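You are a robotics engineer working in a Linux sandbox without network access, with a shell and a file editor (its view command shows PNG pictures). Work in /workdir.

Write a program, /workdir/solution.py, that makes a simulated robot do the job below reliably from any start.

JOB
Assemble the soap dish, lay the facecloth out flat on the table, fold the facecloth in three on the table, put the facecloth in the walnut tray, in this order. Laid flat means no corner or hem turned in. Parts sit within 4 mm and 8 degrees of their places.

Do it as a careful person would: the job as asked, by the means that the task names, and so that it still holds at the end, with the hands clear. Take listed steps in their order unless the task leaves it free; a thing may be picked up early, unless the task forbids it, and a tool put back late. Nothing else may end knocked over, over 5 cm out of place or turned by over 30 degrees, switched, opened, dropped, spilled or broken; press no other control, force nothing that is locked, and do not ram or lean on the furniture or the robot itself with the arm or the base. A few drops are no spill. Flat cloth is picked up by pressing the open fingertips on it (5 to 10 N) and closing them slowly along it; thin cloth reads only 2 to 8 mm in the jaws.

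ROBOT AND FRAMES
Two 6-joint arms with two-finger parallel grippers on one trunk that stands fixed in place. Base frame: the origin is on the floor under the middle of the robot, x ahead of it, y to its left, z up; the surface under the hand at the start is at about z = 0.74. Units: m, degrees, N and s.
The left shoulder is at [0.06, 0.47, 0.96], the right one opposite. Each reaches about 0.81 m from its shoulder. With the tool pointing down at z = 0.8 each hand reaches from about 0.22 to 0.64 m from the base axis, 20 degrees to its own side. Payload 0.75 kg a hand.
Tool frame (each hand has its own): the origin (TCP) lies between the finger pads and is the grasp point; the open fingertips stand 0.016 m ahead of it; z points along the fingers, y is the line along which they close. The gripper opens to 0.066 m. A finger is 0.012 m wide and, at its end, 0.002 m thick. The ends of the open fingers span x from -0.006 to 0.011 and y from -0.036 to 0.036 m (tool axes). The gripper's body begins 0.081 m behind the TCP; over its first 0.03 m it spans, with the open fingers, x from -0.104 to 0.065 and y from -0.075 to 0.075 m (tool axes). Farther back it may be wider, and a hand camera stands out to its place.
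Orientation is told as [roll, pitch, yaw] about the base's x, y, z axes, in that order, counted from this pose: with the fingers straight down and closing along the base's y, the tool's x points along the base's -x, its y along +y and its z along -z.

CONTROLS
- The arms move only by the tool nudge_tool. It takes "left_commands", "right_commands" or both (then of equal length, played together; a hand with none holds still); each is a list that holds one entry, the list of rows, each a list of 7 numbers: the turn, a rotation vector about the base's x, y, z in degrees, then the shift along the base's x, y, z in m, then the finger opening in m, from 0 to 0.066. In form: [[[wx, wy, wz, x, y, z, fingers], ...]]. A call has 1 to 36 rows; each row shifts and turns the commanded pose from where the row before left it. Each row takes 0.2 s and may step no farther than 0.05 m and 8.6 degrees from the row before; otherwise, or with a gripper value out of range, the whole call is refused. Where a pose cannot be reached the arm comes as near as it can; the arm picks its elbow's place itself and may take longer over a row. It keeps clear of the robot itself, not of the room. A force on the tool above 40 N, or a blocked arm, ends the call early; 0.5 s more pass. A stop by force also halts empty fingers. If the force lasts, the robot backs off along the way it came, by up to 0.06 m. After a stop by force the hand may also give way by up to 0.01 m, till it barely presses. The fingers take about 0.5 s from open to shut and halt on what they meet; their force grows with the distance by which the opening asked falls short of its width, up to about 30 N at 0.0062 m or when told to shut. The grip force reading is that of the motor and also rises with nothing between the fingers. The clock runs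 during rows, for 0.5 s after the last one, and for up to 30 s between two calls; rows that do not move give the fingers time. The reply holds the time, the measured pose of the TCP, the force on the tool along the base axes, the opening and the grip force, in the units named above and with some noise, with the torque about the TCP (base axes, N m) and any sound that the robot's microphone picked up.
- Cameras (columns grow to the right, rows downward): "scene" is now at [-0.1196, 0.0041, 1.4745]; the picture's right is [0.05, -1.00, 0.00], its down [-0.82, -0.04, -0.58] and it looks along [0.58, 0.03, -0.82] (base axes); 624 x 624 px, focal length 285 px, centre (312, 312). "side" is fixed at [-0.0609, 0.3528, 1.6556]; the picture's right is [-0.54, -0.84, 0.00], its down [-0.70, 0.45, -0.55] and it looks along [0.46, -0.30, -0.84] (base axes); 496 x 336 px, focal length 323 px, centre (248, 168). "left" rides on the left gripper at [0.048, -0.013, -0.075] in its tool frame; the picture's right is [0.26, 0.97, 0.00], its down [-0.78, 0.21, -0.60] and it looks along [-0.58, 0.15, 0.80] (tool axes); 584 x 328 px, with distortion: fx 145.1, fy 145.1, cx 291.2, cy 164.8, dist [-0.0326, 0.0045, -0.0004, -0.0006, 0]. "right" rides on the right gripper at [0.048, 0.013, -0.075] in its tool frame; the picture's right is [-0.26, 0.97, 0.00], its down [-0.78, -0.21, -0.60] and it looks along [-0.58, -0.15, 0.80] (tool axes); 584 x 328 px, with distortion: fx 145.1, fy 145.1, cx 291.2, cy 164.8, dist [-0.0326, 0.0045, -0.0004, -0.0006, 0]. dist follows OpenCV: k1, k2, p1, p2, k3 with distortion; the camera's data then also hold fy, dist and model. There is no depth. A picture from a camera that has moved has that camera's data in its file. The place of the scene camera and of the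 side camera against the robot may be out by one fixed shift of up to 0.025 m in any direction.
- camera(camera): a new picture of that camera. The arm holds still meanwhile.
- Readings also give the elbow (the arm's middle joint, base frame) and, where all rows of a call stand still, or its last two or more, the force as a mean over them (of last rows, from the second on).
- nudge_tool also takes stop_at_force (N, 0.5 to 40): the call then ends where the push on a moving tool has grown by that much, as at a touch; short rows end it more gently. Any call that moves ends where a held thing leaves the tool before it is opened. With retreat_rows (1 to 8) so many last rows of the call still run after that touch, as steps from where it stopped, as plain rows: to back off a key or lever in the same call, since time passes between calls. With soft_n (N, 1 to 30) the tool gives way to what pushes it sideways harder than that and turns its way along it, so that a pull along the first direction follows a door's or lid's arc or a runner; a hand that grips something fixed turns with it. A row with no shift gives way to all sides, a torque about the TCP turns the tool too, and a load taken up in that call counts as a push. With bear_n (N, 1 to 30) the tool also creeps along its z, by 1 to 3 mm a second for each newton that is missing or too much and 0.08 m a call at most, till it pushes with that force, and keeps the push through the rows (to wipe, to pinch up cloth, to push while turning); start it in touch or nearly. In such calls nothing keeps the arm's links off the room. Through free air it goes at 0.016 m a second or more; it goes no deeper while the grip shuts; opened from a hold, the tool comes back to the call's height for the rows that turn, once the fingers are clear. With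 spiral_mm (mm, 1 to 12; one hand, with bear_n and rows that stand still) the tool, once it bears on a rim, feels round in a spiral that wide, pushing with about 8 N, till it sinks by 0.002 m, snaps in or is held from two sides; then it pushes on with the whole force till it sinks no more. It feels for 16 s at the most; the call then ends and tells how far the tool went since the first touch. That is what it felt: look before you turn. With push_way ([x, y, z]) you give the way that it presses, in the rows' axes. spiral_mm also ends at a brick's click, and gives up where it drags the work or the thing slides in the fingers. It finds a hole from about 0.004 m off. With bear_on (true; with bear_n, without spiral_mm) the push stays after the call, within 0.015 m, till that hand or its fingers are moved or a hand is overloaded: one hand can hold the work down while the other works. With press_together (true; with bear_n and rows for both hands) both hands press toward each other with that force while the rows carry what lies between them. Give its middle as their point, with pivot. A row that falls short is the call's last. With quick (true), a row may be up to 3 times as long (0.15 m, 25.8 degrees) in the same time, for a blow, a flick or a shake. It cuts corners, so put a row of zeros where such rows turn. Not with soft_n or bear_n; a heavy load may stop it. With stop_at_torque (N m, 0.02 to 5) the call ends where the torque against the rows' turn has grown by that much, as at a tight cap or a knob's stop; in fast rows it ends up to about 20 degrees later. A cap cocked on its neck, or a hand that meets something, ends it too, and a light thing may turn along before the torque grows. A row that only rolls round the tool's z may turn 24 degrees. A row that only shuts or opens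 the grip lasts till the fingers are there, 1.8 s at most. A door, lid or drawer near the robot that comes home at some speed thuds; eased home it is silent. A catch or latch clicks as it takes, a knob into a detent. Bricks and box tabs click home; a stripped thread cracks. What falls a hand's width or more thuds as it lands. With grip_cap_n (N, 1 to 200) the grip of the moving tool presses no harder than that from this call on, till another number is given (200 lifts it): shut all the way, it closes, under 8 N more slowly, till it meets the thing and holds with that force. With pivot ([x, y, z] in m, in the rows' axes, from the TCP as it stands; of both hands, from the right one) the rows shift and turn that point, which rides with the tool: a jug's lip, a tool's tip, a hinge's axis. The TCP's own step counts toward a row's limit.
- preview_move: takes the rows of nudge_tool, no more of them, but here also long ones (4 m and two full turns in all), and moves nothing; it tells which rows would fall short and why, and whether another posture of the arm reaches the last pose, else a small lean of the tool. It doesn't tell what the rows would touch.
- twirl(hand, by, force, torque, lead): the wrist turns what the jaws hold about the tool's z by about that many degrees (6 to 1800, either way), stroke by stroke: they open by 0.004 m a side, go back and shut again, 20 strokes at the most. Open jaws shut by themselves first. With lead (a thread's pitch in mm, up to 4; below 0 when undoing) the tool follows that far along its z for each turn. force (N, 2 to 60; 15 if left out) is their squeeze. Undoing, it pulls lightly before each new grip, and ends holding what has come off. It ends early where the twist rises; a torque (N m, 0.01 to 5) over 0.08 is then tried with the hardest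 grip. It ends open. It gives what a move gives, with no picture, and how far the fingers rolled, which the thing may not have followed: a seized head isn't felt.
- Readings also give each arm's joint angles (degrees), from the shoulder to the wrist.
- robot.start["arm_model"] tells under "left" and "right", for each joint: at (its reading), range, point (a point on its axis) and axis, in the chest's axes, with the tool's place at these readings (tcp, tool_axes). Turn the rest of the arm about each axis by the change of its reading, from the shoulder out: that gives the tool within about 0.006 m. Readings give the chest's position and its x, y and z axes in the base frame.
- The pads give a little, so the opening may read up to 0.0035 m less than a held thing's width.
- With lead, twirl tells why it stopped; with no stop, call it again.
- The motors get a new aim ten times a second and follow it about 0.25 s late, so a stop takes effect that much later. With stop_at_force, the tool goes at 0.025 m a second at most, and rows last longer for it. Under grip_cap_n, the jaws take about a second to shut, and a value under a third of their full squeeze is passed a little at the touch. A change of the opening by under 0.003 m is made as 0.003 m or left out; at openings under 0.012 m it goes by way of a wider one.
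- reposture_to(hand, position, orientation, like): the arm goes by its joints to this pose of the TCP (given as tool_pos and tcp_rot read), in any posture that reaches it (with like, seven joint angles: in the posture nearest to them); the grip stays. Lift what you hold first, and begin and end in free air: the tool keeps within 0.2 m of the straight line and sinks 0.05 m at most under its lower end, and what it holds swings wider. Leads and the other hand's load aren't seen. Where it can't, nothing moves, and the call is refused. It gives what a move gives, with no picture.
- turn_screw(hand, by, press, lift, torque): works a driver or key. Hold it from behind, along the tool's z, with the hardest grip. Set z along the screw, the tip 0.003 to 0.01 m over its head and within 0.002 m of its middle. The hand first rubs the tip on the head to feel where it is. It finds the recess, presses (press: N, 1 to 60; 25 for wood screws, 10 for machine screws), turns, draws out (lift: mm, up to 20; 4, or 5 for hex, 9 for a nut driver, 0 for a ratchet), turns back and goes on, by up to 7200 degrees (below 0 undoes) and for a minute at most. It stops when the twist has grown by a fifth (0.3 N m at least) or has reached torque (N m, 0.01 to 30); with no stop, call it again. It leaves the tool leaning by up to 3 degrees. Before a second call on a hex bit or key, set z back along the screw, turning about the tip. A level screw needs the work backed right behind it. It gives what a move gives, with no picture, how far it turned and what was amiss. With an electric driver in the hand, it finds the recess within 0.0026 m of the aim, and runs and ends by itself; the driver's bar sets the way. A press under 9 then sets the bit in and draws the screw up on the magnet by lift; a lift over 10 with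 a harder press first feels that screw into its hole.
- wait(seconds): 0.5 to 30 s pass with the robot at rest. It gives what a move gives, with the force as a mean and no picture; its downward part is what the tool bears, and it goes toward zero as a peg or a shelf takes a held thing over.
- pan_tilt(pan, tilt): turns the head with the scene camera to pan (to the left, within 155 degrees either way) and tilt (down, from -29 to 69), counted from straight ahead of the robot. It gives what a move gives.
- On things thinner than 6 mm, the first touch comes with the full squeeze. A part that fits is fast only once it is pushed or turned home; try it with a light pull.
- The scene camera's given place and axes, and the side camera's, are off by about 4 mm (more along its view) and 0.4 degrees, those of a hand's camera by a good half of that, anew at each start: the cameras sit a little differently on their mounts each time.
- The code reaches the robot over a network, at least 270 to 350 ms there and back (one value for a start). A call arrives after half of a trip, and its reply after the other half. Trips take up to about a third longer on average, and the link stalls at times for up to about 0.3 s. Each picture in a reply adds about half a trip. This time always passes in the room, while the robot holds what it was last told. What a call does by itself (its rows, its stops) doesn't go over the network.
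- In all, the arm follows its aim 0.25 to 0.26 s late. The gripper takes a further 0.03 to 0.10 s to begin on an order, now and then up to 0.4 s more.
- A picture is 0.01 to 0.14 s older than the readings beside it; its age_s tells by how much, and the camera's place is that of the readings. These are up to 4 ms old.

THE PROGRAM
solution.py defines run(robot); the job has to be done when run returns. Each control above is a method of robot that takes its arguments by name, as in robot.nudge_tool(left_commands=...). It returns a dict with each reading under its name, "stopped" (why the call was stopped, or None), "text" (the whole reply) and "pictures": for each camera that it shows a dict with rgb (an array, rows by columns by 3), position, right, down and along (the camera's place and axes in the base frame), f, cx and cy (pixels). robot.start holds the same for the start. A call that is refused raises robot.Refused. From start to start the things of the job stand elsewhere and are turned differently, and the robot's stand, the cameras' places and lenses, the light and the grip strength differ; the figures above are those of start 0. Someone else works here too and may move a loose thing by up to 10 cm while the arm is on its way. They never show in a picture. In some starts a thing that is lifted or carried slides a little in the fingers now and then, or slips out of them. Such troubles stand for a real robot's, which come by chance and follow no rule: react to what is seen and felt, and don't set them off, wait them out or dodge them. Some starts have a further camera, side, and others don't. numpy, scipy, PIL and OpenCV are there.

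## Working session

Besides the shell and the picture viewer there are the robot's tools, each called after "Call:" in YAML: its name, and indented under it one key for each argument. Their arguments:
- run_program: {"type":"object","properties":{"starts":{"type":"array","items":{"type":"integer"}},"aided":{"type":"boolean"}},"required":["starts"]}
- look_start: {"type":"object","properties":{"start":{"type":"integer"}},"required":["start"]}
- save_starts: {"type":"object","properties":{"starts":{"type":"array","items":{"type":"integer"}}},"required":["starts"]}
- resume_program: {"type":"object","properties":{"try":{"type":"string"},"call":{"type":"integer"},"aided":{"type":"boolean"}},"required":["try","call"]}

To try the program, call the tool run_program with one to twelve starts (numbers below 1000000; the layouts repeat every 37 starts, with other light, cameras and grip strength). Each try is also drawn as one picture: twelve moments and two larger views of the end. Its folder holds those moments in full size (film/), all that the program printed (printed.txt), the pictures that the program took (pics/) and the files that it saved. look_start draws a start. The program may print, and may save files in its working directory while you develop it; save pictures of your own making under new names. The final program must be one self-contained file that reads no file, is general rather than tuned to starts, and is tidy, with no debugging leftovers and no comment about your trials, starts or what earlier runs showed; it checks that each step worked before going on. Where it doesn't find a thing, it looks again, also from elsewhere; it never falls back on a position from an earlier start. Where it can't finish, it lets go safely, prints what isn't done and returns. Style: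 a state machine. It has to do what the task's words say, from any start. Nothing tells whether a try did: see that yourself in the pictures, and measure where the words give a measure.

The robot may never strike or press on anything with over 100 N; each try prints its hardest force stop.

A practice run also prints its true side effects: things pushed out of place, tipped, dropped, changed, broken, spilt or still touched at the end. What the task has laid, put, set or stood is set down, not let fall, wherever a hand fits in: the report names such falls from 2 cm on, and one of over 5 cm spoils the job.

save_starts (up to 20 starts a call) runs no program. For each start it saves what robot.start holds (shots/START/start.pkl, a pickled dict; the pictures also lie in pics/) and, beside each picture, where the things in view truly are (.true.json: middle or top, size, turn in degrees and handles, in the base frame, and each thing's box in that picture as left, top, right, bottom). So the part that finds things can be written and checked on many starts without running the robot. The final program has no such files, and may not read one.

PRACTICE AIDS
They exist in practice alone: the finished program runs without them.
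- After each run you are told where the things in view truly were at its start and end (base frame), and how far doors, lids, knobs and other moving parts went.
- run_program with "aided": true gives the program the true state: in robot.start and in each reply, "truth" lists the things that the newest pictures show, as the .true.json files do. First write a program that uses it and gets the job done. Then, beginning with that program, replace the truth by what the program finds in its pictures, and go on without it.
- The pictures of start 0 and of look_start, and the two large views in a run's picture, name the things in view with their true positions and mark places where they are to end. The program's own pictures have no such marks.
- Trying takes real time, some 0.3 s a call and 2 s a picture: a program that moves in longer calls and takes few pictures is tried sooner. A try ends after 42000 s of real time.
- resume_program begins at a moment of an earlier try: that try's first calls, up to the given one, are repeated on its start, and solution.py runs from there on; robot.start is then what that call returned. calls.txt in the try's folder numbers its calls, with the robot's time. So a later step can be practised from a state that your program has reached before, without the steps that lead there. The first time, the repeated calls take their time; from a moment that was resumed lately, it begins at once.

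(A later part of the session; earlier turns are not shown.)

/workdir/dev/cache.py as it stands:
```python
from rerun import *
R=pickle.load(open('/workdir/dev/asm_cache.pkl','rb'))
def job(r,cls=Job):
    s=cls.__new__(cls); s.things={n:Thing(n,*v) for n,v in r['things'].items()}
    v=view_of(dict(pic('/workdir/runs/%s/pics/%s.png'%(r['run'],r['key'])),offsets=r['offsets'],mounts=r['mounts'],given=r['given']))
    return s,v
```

View /workdir/view/s.png

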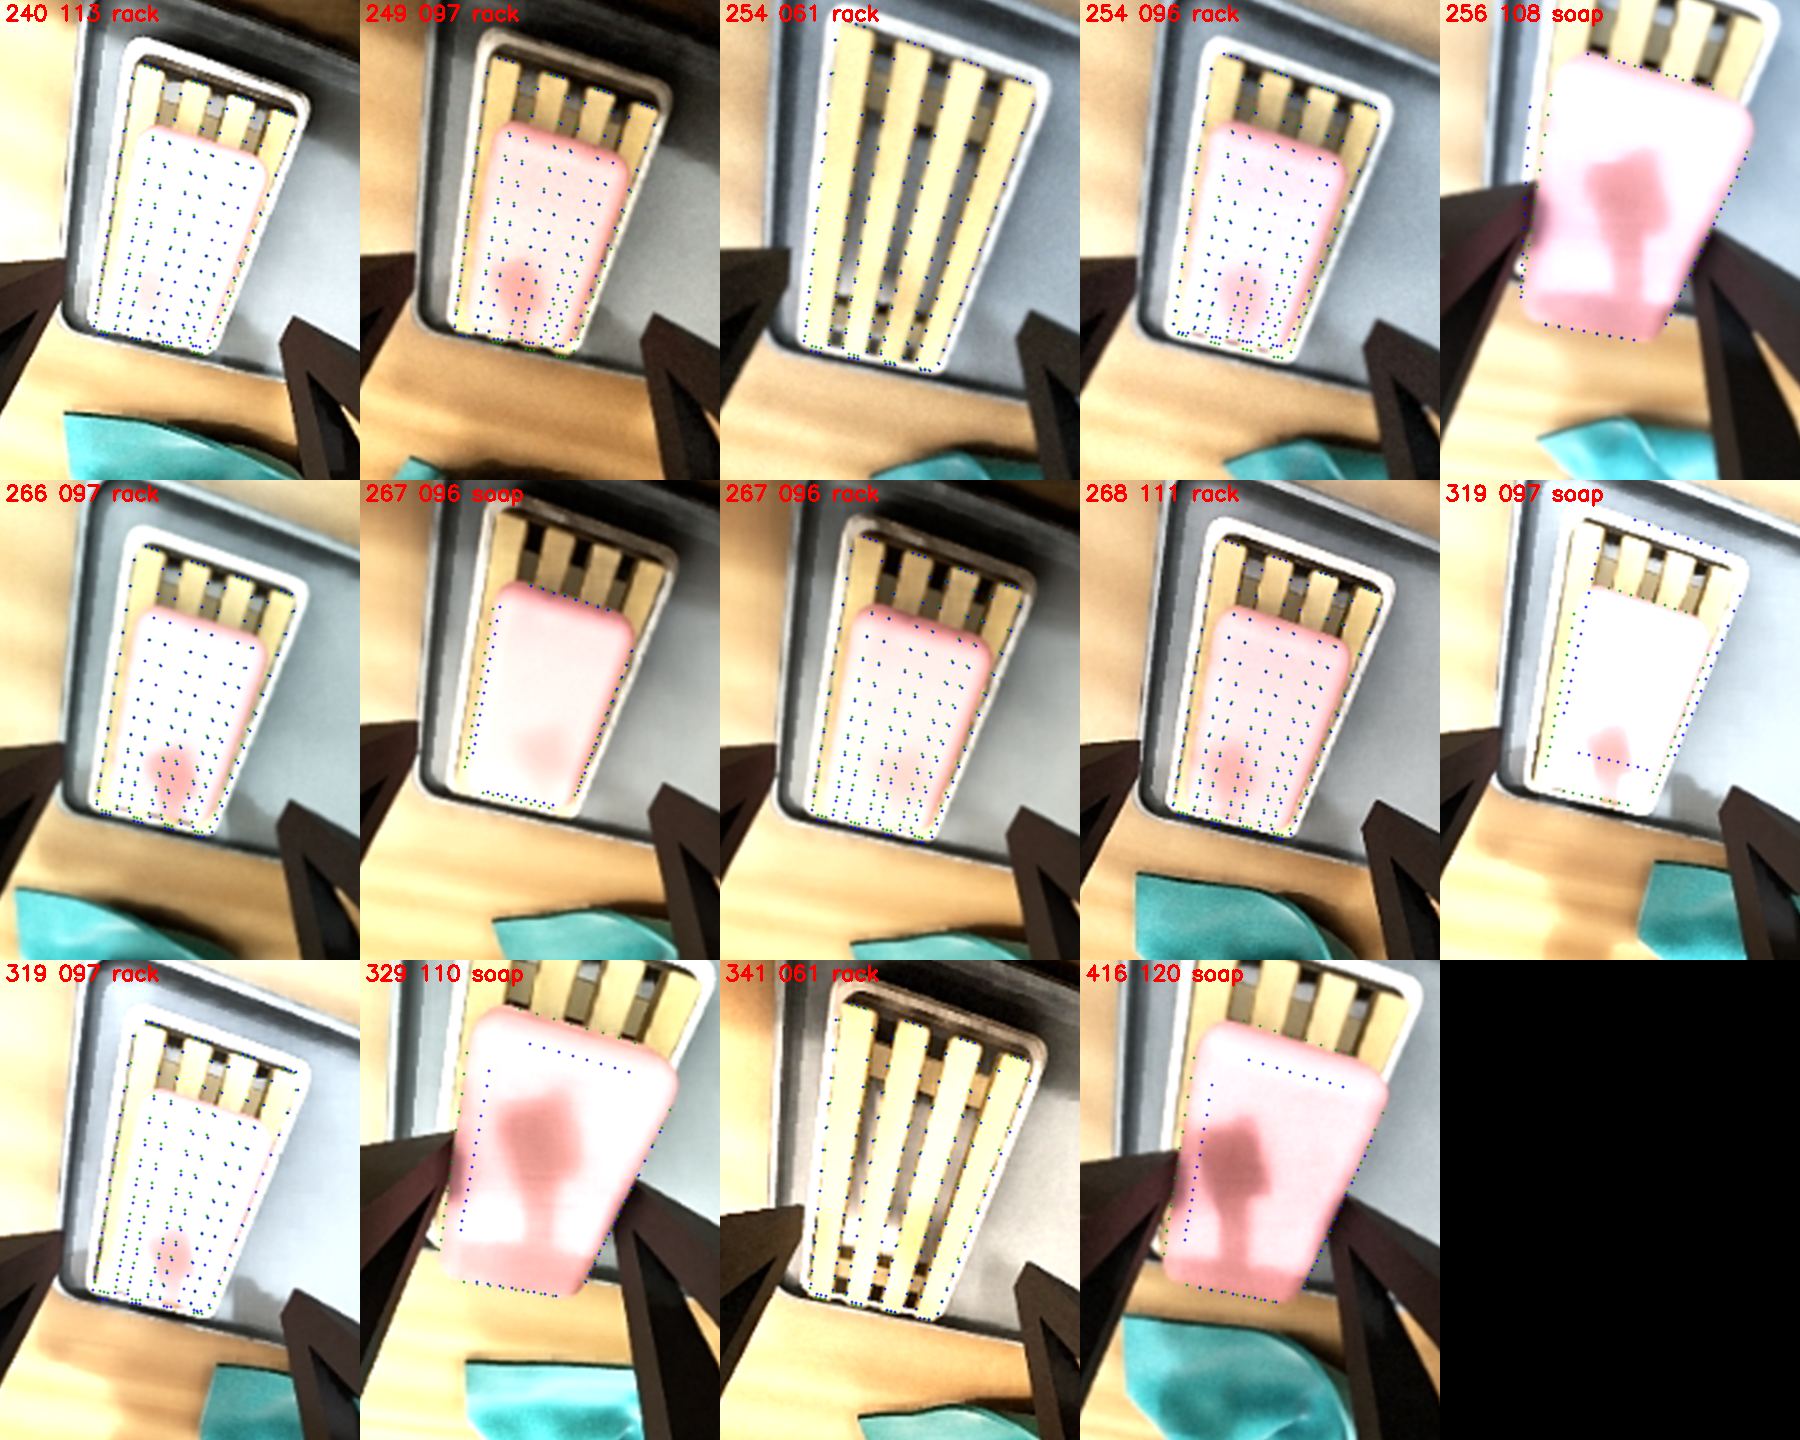

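```bash
cd /workdir && ls dev && wc -l dev/[a-i]_*.py solution.py && cat dev/h_dish.py
```

```text
__pycache__
a_motion.py
asm_cache.pkl
b_vision.py
baseline1.py.txt
c_eyes.py
cache.py
d_cloth.py
dbg.py
e_base.py
ed.py
exp.py
f_handle.py
g_spread.py
h_dish.py
i_job.py
join.py
last_joined.txt
lib0.py
poses.pkl
replay.py
rerun.py
sheet.py
summary.txt
t_409.py
t_asm.py
t_blobs.py
t_cache.py
t_cal.py
t_col.py
t_con.py
t_end.py
t_ends.py
t_final.py
t_find.py
t_finger.py
t_finger2.py
t_first.py
t_fit.py
t_flat.py
t_flat2.py
t_flat3.py
t_flat4.py
t_gain.py
t_gain2.py
t_glare.py
t_hang.py
t_heap.py
t_jump.py
t_leaf.py
t_margin.py
t_mess.py
t_mess2.py
t_out.py
t_place.py
t_plan.py
t_rack.py
t_re.py
t_reach.py
t_rec.py
t_rec2.py
t_round.py
t_search.py
t_seq.py
t_shape.py
t_soap.py
t_soapfit.py
t_soapq.py
t_soapvar.py
t_stay.py
t_things.py
t_white.py
t_x.py
util.py
v24.py.txt
v36.py.txt
x_dish.py
x_drop.py
x_force.py
x_full.py
x_res.py
x_tour.py
   244 dev/a_motion.py
   400 dev/b_vision.py
   125 dev/c_eyes.py
   138 dev/d_cloth.py
    89 dev/e_base.py
   181 dev/f_handle.py
   222 dev/g_spread.py
   249 dev/h_dish.py
   152 dev/i_job.py
  1770 solution.py
  3570 total
from g_spread import *  # JOIN

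# ---------------------------------------------------------------- the soap dish

FITTER = "left"
SEAT = {"dish": 0.0, "rack": 0.0055, "soap": 0.026}                 # each part's foot above the dish's foot
GRIP_DEPTHS = {"rack": (0.009, 0.007, 0.005), "soap": (0.015, 0.012, 0.009)}
TILT_DOUBT = {"dish": 0.2, "rack": 0.12, "soap": 0.25}              # how much better a tipped part has to fit
LYING_FLAT = (0.006, 0.006, 5.0, 0.001, 0.4, 0.4)
LYING_ANYHOW = (0.006, 0.006, 5.0, 0.005, 6.0, 6.0)
ROUND_THE_RACK = (0.0003, 0.0006, 0.6)
AS_GRIPPED = (0.004, 0.002, 2.0, 0.002, 0.1, 0.1)
SLID = [(0, 0, 0), (0, 0, 0, -0.005), (0, 0, 0, 0, 0, 10), (0, 0, 0, 0, 0, -10), (0.008, 0, 0), (-0.008, 0, 0)]
NEARBY = [(0, 0, 0), (0.005, 0, 0), (-0.005, 0, 0), (0, 0.005, 0), (0, -0.005, 0)]
A_SLAT_AWAY = [(0, 0, 0), (0, Slats.PITCH, 0), (0, -Slats.PITCH, 0), (0.014, 0, 0), (-0.014, 0, 0)]
TIPPED = [(0, 0, 0), (0, 0.003, 0, 0.006, 13, 0), (0, -0.003, 0, 0.006, -13, 0),
          (0, 0, 0, 0.006, 0, 7), (0, 0, 0, 0.006, 0, -7)]


def match(view, guess, spread, spans=(8, 6, 4, 2)):
    """Fits a part to a hand's picture: (how well its visible outline is met, Thing)."""
    share, thing, _ = refine(view, guess, spread, spans)
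    return min(share / max(view.in_sight(thing), 0.25), 1.0), thing


def best_match(view, likely, spread, unlikely, doubt):
    """The best fit from likely guesses, or from unlikely ones, which may lie anyhow, if it is better by `doubt`."""
    loose = [match(view, guess, LYING_ANYHOW) for guess in unlikely]
    fits = [match(view, guess, spread) for guess in likely] + [(quality - doubt, part) for quality, part in loose]
    return max(fits, key=lambda found: found[0])


class DishWork(Handler):
    """Finds the parts of the soap dish from close above and sets one on the other."""

    def covering(self, name):
        """The later parts that lie on this one."""
        later = PARTS[PARTS.index(name) + 1:]
        return [self.things[n] for n in later if self.things[name].distance(self.things[n].foot) < 0.01]

    def level_under(self, part):
        """The height at which a part would lie flat where it is."""
        dish = self.things["dish"]
        if part.name != "dish" and dish.distance(part.foot) < -0.015:
            return dish.foot[2] + SEAT[part.name]
        return TRAY_FLOOR if self.things["grey tray"].distance(part.foot) < 0 else TABLE

    def rack_is_in(self):
        """Whether the rack lies level at the height that it has only between the walls of the dish."""
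        dish, rack = self.things["dish"], self.things["rack"]
        too_high = rack.foot[2] - dish.foot[2] - SEAT["rack"]
        return dish.distance(rack.foot) < -0.015 and rack.tilt < 2.5 and abs(too_high) < 0.0045

    def dish_round_rack(self, view):
        """The dish, slid along the rack that sits in it to where both ends of its rim show as white bands."""
        rack, size = self.things["rack"].level(self.things["dish"].foot[2]), SHAPES["dish"].size
        shifts = np.linspace(-0.009, 0.009, 37)
        bands = 0.0
        for end in (size[0] / 2 - 0.002) * np.array([1, -1]):
            rim = np.stack(np.broadcast_arrays(end + shifts[:, None], np.linspace(-0.02, 0.02, 21), size[2]), -1)
            blue = np.log(12 + view.sample(view.rgb, view.pixels(rack.foot + rim @ rack.axes.T))[..., 2].mean(1))
            bands = bands + np.maximum(blue[6:-6] - np.maximum(blue[:-12], blue[12:]), 0)
        self.dev_bands = bands  # DEV
        return Thing("dish", rack.foot + shifts[6 + np.argmax(bands)] * rack.axes[:, 0], rack.axes)

    def recognise(self, view, name):
        """The part as a hand's picture shows it, or None."""
        known = self.things[name]
        bare = view.without(*self.covering(name))
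        if name == "dish" and self.rack_is_in():
            quality, part = match(bare, self.dish_round_rack(view), ROUND_THE_RACK, (2, 2))
            print("      dish round rack %s yaw %.1f quality %.2f" % ((part.foot * 1000).round(1), part.yaw, quality))  # DEV
            if quality > 0.3:
                return part.level(known.foot[2])
        quality, part = match(bare, known.level(self.level_under(known)), LYING_FLAT)
        if quality < 0.9:
            guesses = [known, search(bare, name, known.foot[2], known.foot, 0.12)[1]]
            guesses += [Thing(name, upper.foot, upper.axes) for upper in self.covering(name)[:1]]
            guesses = [guess.level(self.level_under(guess)) for guess in guesses]
            quality, part = best_match(bare, [guess.moved(by) for guess in guesses for by in NEARBY], LYING_FLAT,
                                       [guess.moved(by) for guess in guesses for by in TIPPED], TILT_DOUBT[name])
        if quality < 0.8:
            guesses = [part.shifted(by) for by in A_SLAT_AWAY]
            quality, part = best_match(bare, [guess.level(self.level_under(guess)) for guess in guesses], LYING_FLAT,
                                       guesses, TILT_DOUBT[name])
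        print("      %s %s yaw %.1f tilt %.1f quality %.2f" % (name, (part.foot * 1000).round(1), part.yaw, part.tilt, quality))  # DEV
        return part if quality > 0.55 else None

    def examine(self, name):
        """Looks from close above at a part and at what lies on it; whether all of that was recognised."""
        for _ in range(3):
            known, pile = self.things[name], [self.things[name]] + self.covering(name)
            height = max(max(part.top[2] for part in pile) + 0.035, TABLE + 0.065)
            self.travel({FITTER: tips_at(FITTER, at(known.foot, height), known.yaw)}, jaw=OPEN, settle=True)
            view = self.eyes.look(FITTER)
            for part in pile[::-1]:
                found = self.recognise(view, part.name)
                if found is None:
                    return False
                self.things[part.name] = found
            if np.linalg.norm(found.foot - known.foot) < 0.015 and abs(wrap(found.yaw - known.yaw, 180)) < 12:
                return True
        return False

    def locate(self, name):
        """Examines a part, and looks for it from farther off if it isn't where it was; whether it was found."""
        pile = [self.things[name]] + self.covering(name)
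        for camera, pose in ((FITTER, viewpoint(FITTER, pile[0].foot, 0.28, 0, 12)), ("scene", ASIDE[FITTER])):
            if self.examine(name):
                return True
            self.travel({FITTER: pose})
            view = self.eyes.look(camera)
            self.track(view, "grey tray")
            for count in range(len(pile), 0, -1):
                top = pile[count - 1]
                found = find(view, top.name, top.foot, 0.2, self.level_under(top), 0.72 if count == len(pile) else 1.0)
                print("      looked for", top.name, camera, found and found.foot)  # DEV
                if found:
                    for part in pile[:count]:
                        self.things[part.name] = Thing(part.name, at(found.foot, part.foot[2]), found.axes)
        return self.examine(name)

    def seat(self, name):
        """Where a part belongs."""
        dish, rack = self.things["dish"], self.things["rack"]
        middle = dish.foot if name == "rack" else between(dish.foot, rack.foot, 0.5)
        return Thing(name, at(middle, dish.foot[2] + SEAT[name]), rot_z(dish.yaw))

    def seated(self, name, within):
        """Whether a part sits in its place, so near to the middle of each part under it."""
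        part, seat = self.things[name], self.seat(name)
        if name == "rack":
            return self.rack_is_in() and np.linalg.norm((part.foot - seat.foot)[:2]) < within
        off = max(np.linalg.norm((part.foot - self.things[under].foot)[:2]) for under in ("rack", "dish"))
        return off < within and part.tilt < 3 and abs(wrap(part.yaw - seat.yaw, 180)) < 5

    def grip_pose(self, name):
        """The fingers across a part, as deep and as near its middle as its neighbours leave room for."""
        part = self.things[name]
        tool = part.axes @ pointing(wrap(heading(part.axes[:, 0]) - part.yaw))
        if not reachable(FITTER, part.top, tool):
            tool = reaching(FITTER, part.top, part.yaw)
        poses = [(part.top + part.axes @ [along, 0, -depth] - tool @ PAD, tool)
                 for along in (0, 0.008, -0.008, 0.016, -0.016) for depth in GRIP_DEPTHS[name]]
        return next((pose for pose in poses if self.fits(*pose, OPEN, {name, "grey tray"}, 0.001)), poses[2])

    def take(self, name):
        """Grips a part that has just been examined, after a closer look; whether it is in the fingers."""
        for _ in range(3):
            position, tool = self.grip_pose(name)
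            self.arms.go({FITTER: (position - 0.016 * tool[:, 2], tool)}, step=0.012, settle=True)
            found = self.recognise(self.eyes.look(FITTER), name)
            off = np.linalg.norm(found.foot - self.things[name].foot) if found else np.inf
            if off > 0.012:
                return False
            self.things[name] = found
            if off < 0.005:
                break
        self.arms.go({FITTER: self.grip_pose(name)}, step=0.008, ease=2, settle=True)
        print("      off", ((self.arms.position(FITTER) - self.grip_pose(name)[0]) * 1000).round(1))  # DEV
        self.arms.jaws([FITTER], 0.0, 2)
        self.in_hand = found.within(*self.arms.pose(FITTER))
        return self.grips(name)

    def grips(self, name):
        return abs(self.arms.width(FITTER) + 0.002 - SHAPES[name].size[1]) < 0.005

    def bring(self, goal, step=0.01, ease=3):
        """Moves the part in the hand to a pose and sees how it is held; the picture, or None if the part is lost."""
        held = self.in_hand
        tool = goal.axes @ rot_z(wrap(heading(held.axes[:, 0]) + 180 - held.yaw)) @ held.axes.T
        if not reachable(FITTER, goal.foot - tool @ held.foot, tool):
            tool = reaching(FITTER, goal.foot - tool @ held.foot, yaw_of(tool))
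        position = goal.foot - tool @ held.foot
        self.arms.go({FITTER: (position, tool)}, step=step, twist=3.0, ease=ease, settle=True, free=ease == 1)
        pose = self.arms.pose(FITTER)
        part = self.things[held.name] = held.out_of(*pose)
        if not self.grips(held.name):
            print("      lost:", self.arms.reply["stopped"], self.arms.width(FITTER))  # DEV
            self.things[held.name] = part.level(self.level_under(part))
            return None
        view = self.eyes.look(FITTER)
        quality, part = best_match(view, [part], AS_GRIPPED, [part.moved(by) for by in SLID], 0.08)
        print("      off", ((part.foot - goal.foot) * 1000).round(1), "held", (part.within(*pose).foot * 1000).round(1), "tilt %.1f q %.2f" % (part.tilt, quality))  # DEV
        if quality > 0.55:
            self.things[held.name], self.in_hand = part, part.within(*pose)
        return view

    def way_in(self, name):
        """The poses by which a part comes down into its seat.

        The rack goes in with one side low, slides till that side meets the wall of the dish, and is then levelled."""
        seat = self.seat(name)
        rim = self.things["dish"].top[2] - seat.foot[2]
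        tips = self.tips(FITTER)[2] - self.things[name].foot[2]
        stages = {"rack": [(0.004, rim + 0.016, 10), (0.004, rim + 0.009, 10), (0.004, rim, 10),
                           (-0.002, rim - 0.001, 10), (-0.002, max(rim + 0.002 - tips, 0.0), 0)],
                  "soap": [(0, up, 0) for up in (0.015, 0.009, 0.004, 0.0)]}[name]
        return [Thing(name, [0, aside, up], turn([roll, 0, 0])).out_of(seat.foot, seat.axes)
                for aside, up, roll in stages]

    def dish_stays(self, view, name):
        """Whether the dish is still under the part in the hand, as far as a picture can tell."""
        view = view.without(*{self.things[name], *self.covering("dish")})
        dish = self.things["dish"]
        share, found, _ = refine(view, dish, LYING_FLAT)
        print("      dish again", ((found.foot - dish.foot) * 1000).round(1), "%.2f of %.2f" % (share, view.in_sight(dish)))  # DEV
        met = share > 0.65 * view.in_sight(dish) and np.linalg.norm(found.foot - dish.foot) < 0.0035
        return met or view.in_sight(dish) < 0.1

    def lower(self, name):
        """Brings the part in the hand down into its seat, anew if it ends beside it; False if the dish has gone."""
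        for attempt in range(3):
            for stage, goal in enumerate(self.way_in(name)):
                view = self.bring(goal) if stage else self.bring(goal, 0.015, 1)
                if view is None:
                    return True
                if stage == 1 and not self.dish_stays(view, name):
                    return False
            off = (self.things[name].foot - goal.foot) @ goal.axes
            if np.linalg.norm(off[:2] * [1, name == "soap"]) < 0.0017 + 0.0004 * attempt:
                break
        return True

    def move_over(self, goal, height):
        """Lifts the part in the hand to a height and lowers it from there to a pose."""
        lifted = [Thing(part.name, at(part.foot, height), part.axes) for part in (self.things[goal.name], goal)]
        return all(self.bring(stop, 0.012, 1) for stop in lifted + [goal.moved([0, 0, 0, 0.002])])

    def release(self):
        self.arms.jaws([FITTER], OPEN, 3)
        position, tool = self.arms.pose(FITTER)
        self.arms.go({FITTER: (position + 0.035 * UP, tool)}, step=0.012)

    def put(self, name):
        """Takes a part that has just been examined and sets it in its seat, or back if the dish has been moved."""
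        if self.take(name):
            origin, height = self.things[name], self.way_in(name)[0].foot[2]
            if self.bring(Thing(name, at(origin.foot, height), origin.axes), 0.012, 1) and not self.lower(name):
                self.move_over(origin, height)
        self.release()

    def take_off_soap(self):
        """Lays the soap, just examined, on the end of the grey tray that is farther from the dish."""
        if self.take("soap"):
            soap, tray = self.things["soap"], self.things["grey tray"]
            spot = max((tray.foot + y * tray.axes[:, 1] for y in (0.1, -0.1)), key=self.things["dish"].distance)
            self.move_over(Thing("soap", at(spot, TRAY_FLOOR), rot_z(soap.yaw)), soap.foot[2] + 0.02)
        self.release()
```

```bash
cd /workdir && cat dev/i_job.py dev/e_base.py
```

```text
from h_dish import *  # JOIN

# ---------------------------------------------------------------- the job as a state machine

STEPS = ("assemble the soap dish", "lay the facecloth flat", "fold it in three", "put it in the walnut tray")
CORNER_HANDS = ("left", "left", "right", "right")


def measures(corners, lengths, widths):
    """Whether a rectangle's left and right side lie in one range, and its far and near side in another."""
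    return bool(corners) and all(low < side < high for side, (low, high) in zip(sides(corners), (lengths, widths) * 2))


class Job(DishWork, ClothWork):
    """Each state looks whether the step before it worked, acts on what it sees and names the next state."""
    MOST_VISITS = {"explore": 6, "assemble": 18, "flatten": 25, "fold_near": 8, "fold_far": 12, "put_away": 10,
                   "check": 10}

    def __init__(self, robot):
        super().__init__(robot)
        self.visits = dict.fromkeys(self.MOST_VISITS, 0)
        self.assembled = self.hung = False
        self.cloth_steps = 0
        self.puts = dict.fromkeys(PARTS, 0)
        self.nearly_flat = 0
        self.corners = None
        self.share_open = 0.0
        self.doubtful = np.zeros((1, 2))        # corners by which the cloth is better not lifted next

    def left_to_do(self):
        return STEPS[:not self.assembled] + STEPS[1 + self.cloth_steps:]

    def run(self, state="explore"):
        while state != "finished":
            self.visits[state] += 1
            if self.visits[state] > self.MOST_VISITS[state]:
                raise GiveUp("too many attempts to " + state.replace("_", " "))
            try:
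                state = getattr(self, state)()
            except (self.arms.robot.Refused, ValueError, cv2.error) as trouble:
                print("Beginning the step anew after:", trouble)
                self.free_hands()

    def free_hands(self):
        """Sets down whatever a hand still holds and takes both hands away."""
        for hand in HANDS:
            if self.arms.jaw[hand] == 0 and self.holds(hand):
                position, tool = self.arms.pose(hand)
                self.arms.go({hand: (at(position, LOW + FINGERTIP), tool)}, step=0.012, free=False, stop_at_force=12)
        self.let_go(HANDS, OPEN)
        self.travel(ASIDE)

    def explore(self):
        return "assemble" if self.survey() else "explore"

    def in_place(self, name):
        """Whether a part sits well enough: at first better than asked, to allow for the error of seeing it."""
        settled = self.assembled or self.covering(name)
        return self.seated(name, 0.004 if settled else 0.003 + 0.0003 * min(self.puts[name] // 2, 3))

    def assemble(self):
        if not self.locate("dish"):
            return "explore"
        for name in ("rack", "soap"):
            if not (self.in_place(name) or self.locate(name)):
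                return "explore"
            if not self.in_place(name):
                self.assembled = False
                if self.covering(name):
                    self.take_off_soap()
                else:
                    self.puts[name] += 1
                    self.put(name)
                return "assemble"
        self.assembled = True
        self.travel(ASIDE)
        return "finished" if self.cloth_steps == 3 else "flatten"

    def lies_flat(self, outline):
        """Whether the cloth, hung out and laid down, lies flat within reach; each near miss asks a little less."""
        if not (self.hung and self.corners and self.room(outline.points).min() > 0
                and all(self.pinch_pose(hand, tip)[0] < 4 for hand, tip in zip(CORNER_HANDS, self.corners))):
            return False
        flaw = outline.flaw(self.corners)
        print("   flaw %.2f" % flaw)  # DEV
        self.nearly_flat += flaw < 2.5
        return flaw < 1 + 0.25 * max(self.nearly_flat - 2, 0)

    def flatten(self):
        self.cloth_steps = 0
        outline = self.look_at_cloth()
        if outline is None:
            return "flatten"
        self.corners = outline.rectangle(0)
        if self.lies_flat(outline):
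            self.cloth_steps = 1
            return "fold_near"
        share = outline.area / (LONG * SHORT)
        cost, pair = self.best_pair(outline, self.doubtful)
        self.hung = cost < 5 and self.misses < 3
        if self.hung:
            print("   spread %.1f" % cost, *[t.place for t in pair.values()])  # DEV
            self.doubtful = self.spread(pair)
        else:
            self.loosen(outline, hang=not self.misses and share < min(self.share_open + 0.05, 0.45))
        self.share_open = share
        return "flatten"

    def fold_near(self):
        near_left, far_left, far_right, near_right = self.corners
        self.fold((near_left, near_right), (far_left, far_right), 0.645, TABLE + 0.006)
        return "fold_far"

    def fold_far(self):
        outline = self.look_at_cloth()
        corners = outline and outline.rectangle(0)
        if not corners:
            return "flatten"
        near_left, far_left, far_right, near_right = corners
        if not measures(corners, (0.6 * LONG, 0.73 * LONG), (SHORT - 0.02, SHORT + 0.02)):
            self.doubtful = np.array([near_left.place, near_right.place])
            return "flatten"
        self.fold((far_left, far_right), (near_left, near_right), 0.965, TABLE + 0.014)
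        return "put_away"

    def put_away(self):
        outline = self.look_at_cloth(TABLE + STRIP_THICKNESS)
        if outline is None or not outline.folded_in_three():
            return "fold_far"
        self.cloth_steps = 2
        return "check" if self.stow(outline.strip()[0]) else "flatten"

    def check(self):
        outline = self.look_at_cloth(TRAY_FLOOR + STRIP_THICKNESS)
        if outline is None or not outline.folded_in_three(0.015):
            return "flatten"
        if self.things["walnut tray"].distance(outline.points).max() > 0.008:
            return "check" if self.stow(outline.strip()[0]) else "flatten"
        if self.slipped and self.visits["check"] < 4:
            return "flatten"
        self.cloth_steps = 3
        return "assemble"


def run(robot):
    job = Job(robot)
    try:
        job.run()
        print("The job is done.")
    except GiveUp as reason:
        job.free_hands()
        print("Stopped: %s. Not done: %s." % (reason, "; ".join(job.left_to_do())))
from d_cloth import *  # JOIN

# ---------------------------------------------------------------- finding the things on the table


class GiveUp(Exception):
    """The job can't be taken further."""


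class Station:
    """The arms, the cameras and what is known of the things on the table."""

    def __init__(self, robot):
        self.arms = Arms(robot)
        self.eyes = Eyes(self.arms)
        self.things = {}
        self.leaflet = np.zeros((0, 2))

    def travel(self, goals, **options):
        """A move through free air, taken up again more slowly if it was stopped."""
        for step in (0.03, 0.02, 0.012):
            for hand in goals:
                self.arms.unflip(hand, *ASIDE[hand])
            if self.arms.go(goals, step=step, **options):
                return True
        return False

    def find_things(self, view):
        """Adds the things that a picture shows and that aren't known yet."""
        for name in ("soap", "dish", "rack") + TRAYS:
            near = [t.foot for t in self.things.values() if "walnut tray" not in (name, t.name)]
            if name not in self.things:
                thing = find(view, name, *((near[0], 0.28) if near else ((MIDDLE, 0.0), 0.65)))
                if thing:
                    self.things[name] = thing

    def look_round(self):
        """Finds things with the scene camera, and those that it misses with the hands' cameras."""
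        self.travel(ASIDE, jaw=OPEN)
        scene = self.eyes.look("scene")
        self.find_things(scene)
        for hand, target in (("left", (0.28, 0.24)), ("right", (0.36, -0.36)), ("left", (0.3, 0.05))):
            if len(self.things) < len(PARTS + TRAYS):
                self.travel({**ASIDE, hand: viewpoint(hand, at(target, TABLE), 0.3, 0, 15)})
                self.find_things(self.eyes.look(hand))
        return scene

    def track(self, view, name):
        """Follows a tray that has been moved, and what is in it; whether it has."""
        known = self.things[name]
        share, found, _ = refine(view, search_tray(view, name, known.foot, 0.25)[1], (0.01, 0.01, 4.0), (8, 6, 4, 2))
        shift = max(np.linalg.norm(found.foot - known.foot), 0.003 * abs(wrap(found.yaw - known.yaw, 180)))
        if shift < 0.008 or share < max(refine(view, known, (0.002, 0.002, 0.5), (3, 2))[0] + 0.1, 0.33):
            return False
        print("   moved:", name, known.foot, found.foot)  # DEV
        found = found.moved([0, 0, 180 * (found.axes[:, 0] @ known.axes[:, 0] < 0)])
        for other, thing in self.things.items():
            if other == name or known.distance(thing.foot) < 0:
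                self.things[other] = thing.within(known.foot, known.axes).out_of(found.foot, found.axes)
        return True

    def tour(self):
        """Pictures of both trays from each hand, for the calibration."""
        grey, walnut = (self.things[name].foot for name in TRAYS)
        views = []
        for poses in ({"left": (grey, 0.28, -5, 12), "right": (walnut, 0.36, 0, 22)},
                      {"left": (grey, 0.22, -35, 15, 90), "right": (walnut, 0.30, -65, 10, -60)},
                      {"left": (walnut, 0.48, 0, 35, -90)}, {"right": (grey, 0.36, 0, 30, 90)}):
            self.travel({**ASIDE, **{hand: viewpoint(hand, *pose) for hand, pose in poses.items()}})
            views += [self.eyes.look(hand) for hand in poses]
        return views

    def survey(self):
        """Finds all rigid things and calibrates the arms and cameras on them; whether that worked."""
        self.things = {}
        scene = self.look_round()
        if len(self.things) < len(PARTS + TRAYS):
            return False
        views = self.tour()
        self.travel(ASIDE)
        later = self.eyes.look("scene")
        for name, thing in self.things.items():
            before, after = (find(view, name, thing.foot, 0.12) for view in (scene, later))
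            if before and (after is None or np.linalg.norm(before.foot - after.foot) > 0.008):
                print("   moved:", name)  # DEV
                return False
        self.things, met = self.eyes.calibrate([scene] + views, self.things)
        print("   met", {k: round(v, 1) for k, v in met.items()})  # DEV
        return min(met.values()) > 1.5
```

```bash
cd /workdir && cat dev/c_eyes.py dev/t_gain.py && cat dev/t_mess2.py
```

```text
from b_vision import *  # JOIN

# ---------------------------------------------------------------- the cameras and the arms' errors

PARTS = ("dish", "rack", "soap")
TRAYS = ("grey tray", "walnut tray")
TRAY_FLOOR = TABLE + 0.006
ASIDE = {h: (SHOULDER[h] + [0.2, side * 0.22, 0.09], pointing(side * 20)) for h, side in SIGN.items()}
JOINT_SPREAD = [1.5, 0.8, 1.0, 3.0, 2.0, 3.0]
MOUNT_SPREAD = {"scene": [0.015] * 3 + [0.4] * 3, "left": [0.0004] * 3 + [0.23] * 3, "right": [0.0004] * 3 + [0.23] * 3}


def viewpoint(hand, target, distance, yaw, lean=0.0, toward=180.0):
    """A pose from which the hand's camera sees `target` clear of the fingers, as near as the arm gets."""
    for _ in range(40):
        tool = pointing(yaw, lean, toward)
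        position = target - tool @ [0.048 - 0.1 * distance, 0.0, distance - 0.075]
        if reachable(hand, position, tool):
            break
        outward = lean * way(toward) + 3 * way(heading(target - SHOULDER[hand]))
        lean, toward = np.linalg.norm(outward), heading(outward)
    return position, tool


def camera_pose(view, mounts, offsets):
    eye, axes = mounts[view.camera]
    if view.camera not in HANDS:
        return eye, axes
    position, tool = forward(view.camera, view.joints + offsets[view.camera])[:2]
    return position + tool @ eye, axes @ tool.T


def nudged(pose, by):
    return pose[0] + by[:3], pose[1] @ turn(by[3:])


class Eyes:
    """Takes pictures and gives each the place that its camera truly had."""

    def __init__(self, arms):
        self.arms = arms
        views = {camera: View(arms.robot.start["pictures"][camera]) for camera in MOUNT_SPREAD}
        self.mounts = {"scene": (views["scene"].eye, views["scene"].axes)}
        self.given_mounts = {}
        for hand in HANDS:
            position, tool = arms.pose(hand)
            self.given_mounts[hand] = self.mounts[hand] = ((views[hand].eye - position) @ tool, views[hand].axes @ tool)

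    def look(self, camera):
        return self.view(camera, self.arms.robot.camera(camera=camera)["pictures"][camera])

    def view(self, camera, picture):
        view = View(picture)
        view.camera = camera
        if camera in HANDS:
            eye, axes = self.given_mounts[camera]
            tool = view.axes.T @ axes
            view.joints = inverse(camera, view.eye - tool @ eye, tool)
            view.hide_fingers()
        view.eye, view.axes = camera_pose(view, self.mounts, self.arms.offsets)
        return view

    def measure_mount(self, hand, views):
        """Finds a hand camera's true place on its tool from where it sees the open fingertips."""
        eye, axes = self.given_mounts[hand]
        tips = Thing("fingertips", np.zeros(3), np.eye(3))
        bare = [copy.copy(view) for view in views]
        for view in bare:
            view.clear = np.ones_like(view.clear)
        shift, _, shares = fit(lambda x: [(v, eye + x, axes, tips) for v in bare], [0.003] * 3, (12, 8, 5, 3, 2))
        self.mount_dev = (shift, shares)  # DEV
        if max(shares) > 0.5:
            self.mounts[hand] = (eye + shift, axes)

    def calibrate(self, views, things):
        """Finds the errors of both arms and of the scene camera with which all pictures show the same things.

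        Returns the things where they truly are, and for each camera how much of them it met."""
        for hand in HANDS:
            self.measure_mount(hand, [view for view in views if view.camera == hand])
        seen = []
        for view in views:
            view.eye, view.axes = camera_pose(view, self.mounts, self.arms.offsets)
            for thing in filter(view.shows, things.values()):
                found = find(view, thing.name, thing.foot, 0.08)
                if found:
                    found = found.moved([0, 0, 180 * (found.axes[:, 0] @ thing.axes[:, 0] < 0)])
                    share, _, edges = refine_from_afar(view, found)
                    if share > 0.35:
                        seen.append((view, thing.name, edges))
        spread = np.r_[JOINT_SPREAD * 2, np.ravel(list(MOUNT_SPREAD.values())), [0.05, 0.05, 10.0] * len(things),
                       ([0.0003] * 3 + [0.06] * 3) * len(views)]

        def unpack(x):
            joints, mounts, moves, plays = np.split(x, np.cumsum([12, 18, 3 * len(things)]))
            return ({c: nudged(self.mounts[c], by) for c, by in zip(MOUNT_SPREAD, mounts.reshape(-1, 6))},
                    dict(zip(HANDS, joints.reshape(-1, 6))),
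                    {n: things[n].moved(by) for n, by in zip(things, moves.reshape(-1, 3))}, plays.reshape(-1, 6))

        def model(x):
            mounts, offsets, placed, plays = unpack(x)
            poses = {view: nudged(camera_pose(view, mounts, offsets), play) for view, play in zip(views, plays)}
            return [(view, *poses[view], placed[name]) for view, name, _ in seen]

        if not seen:
            return things, dict.fromkeys(MOUNT_SPREAD, 0.0)
        numbers, _, shares = fit(model, spread, (3, 2), [edges for _, _, edges in seen])
        self.mounts, self.arms.offsets, placed, _ = unpack(numbers)
        self.shares = [(views.index(v), n[:4], round(s, 2)) for (v, n, _), s in zip(seen, shares)]  # DEV
        return placed, {c: sum(s for (view, _, _), s in zip(seen, shares) if view.camera == c) for c in MOUNT_SPREAD}


def refine_from_afar(view, thing):
    """Fits a thing to a picture whose camera may not be quite where it is thought to be."""
    tilts = [0.008, 4.0, 4.0] if view.camera in HANDS else [0.012, 0.4, 0.4]
    return refine(view, thing, [0.01, 0.01, 4.0] + tilts, (8, 6, 4, 2))


def find(view, name, centre, reach, foot_z=TRAY_FLOOR, sure=0.72):
    """Roughly where a picture shows a thing, judged by its colours and by its outline, or None."""
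    if name in TRAYS:
        likeness, thing = search_tray(view, name, centre, reach)
        return thing if likeness > 0.4 else None
    likeness, thing = search(view, name, foot_z, centre, reach)
    return thing if thing and likeness + 0.5 * refine_from_afar(view, thing)[0] > sure else None
from cache import *
import io,contextlib,multiprocessing as mp
cv2.setNumThreads(1)
def one(a):
    r,g=a
    p=dict(pic('/workdir/runs/%s/pics/%s.png'%(r['run'],r['key'])),offsets=r['offsets'],mounts=r['mounts'],given=r['given'])
    s=Job.__new__(Job); s.things={n:Thing(n,*v) for n,v in r['things'].items()}
    p['rgb']=np.clip(p['rgb']*g,0,255); v=view_of(p)
    with contextlib.redirect_stdout(io.StringIO()) as o: t=s.recognise(v,r['name'])
    kind=r['name']+('+' if (s.covering(r['name']) or r['res'][0][2]>0.749) else '')
    return kind,g,(np.linalg.norm(t.foot-r['res'][0])*1000 if t else np.inf),float(o.getvalue().split()[-1]),r['run'][-3:]+'/'+r['key'][:3]
if __name__=='__main__':
    X=[r for r in R if r['kind']=='rec' and r['res'] and r['run'][-3:] not in('407','409','420','331','270') and (len(sys.argv)<3 or r['name'] in sys.argv[2])]
    G=[float(g) for g in sys.argv[1].split(',')]
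    with mp.Pool(2) as p: O=p.map(one,[(r,g) for r in X for g in G],8)
    for kind in sorted({o[0] for o in O}):
        for g in G:
            Y=[o for o in O if o[:2]==(kind,g)]; d=np.array([o[2] for o in Y]); q=np.array([o[3] for o in Y])
            print(kind,g,len(Y),'none',(d==np.inf).sum(),'>2mm',((d>2)&(d<np.inf)).sum(),'median %.2f p90 %.2f  q10 %.2f q50 %.2f'%(np.median(d),np.percentile(np.minimum(d,99),90),*np.percentile(q,[10,50])),[o[4] for o in Y if o[2]>2][:5])
from rerun import *
s,P=station('065_start409')
ims=[]
for key in ('097_left','110_left','114_left'):
    v=s.eyes.view('left',P[key])
    s.things.update(rack=Thing('rack',[0.2839,0.2313,0.7635],rot_z(1)),dish=Thing('dish',[0.2813,0.2365,0.7457],rot_z(2.1)))
    for n in ('rack','dish'):
        t0=time.time(); r=s.recognise(v,n); print(time.time()-t0)
        if r: s.things[n]=r
    ims.append(draw(v,[(s.things['rack'],(255,0,0)),(s.things['dish'],(0,0,255))],1.7)[:480,190:760])
sheet(ims,3)
```

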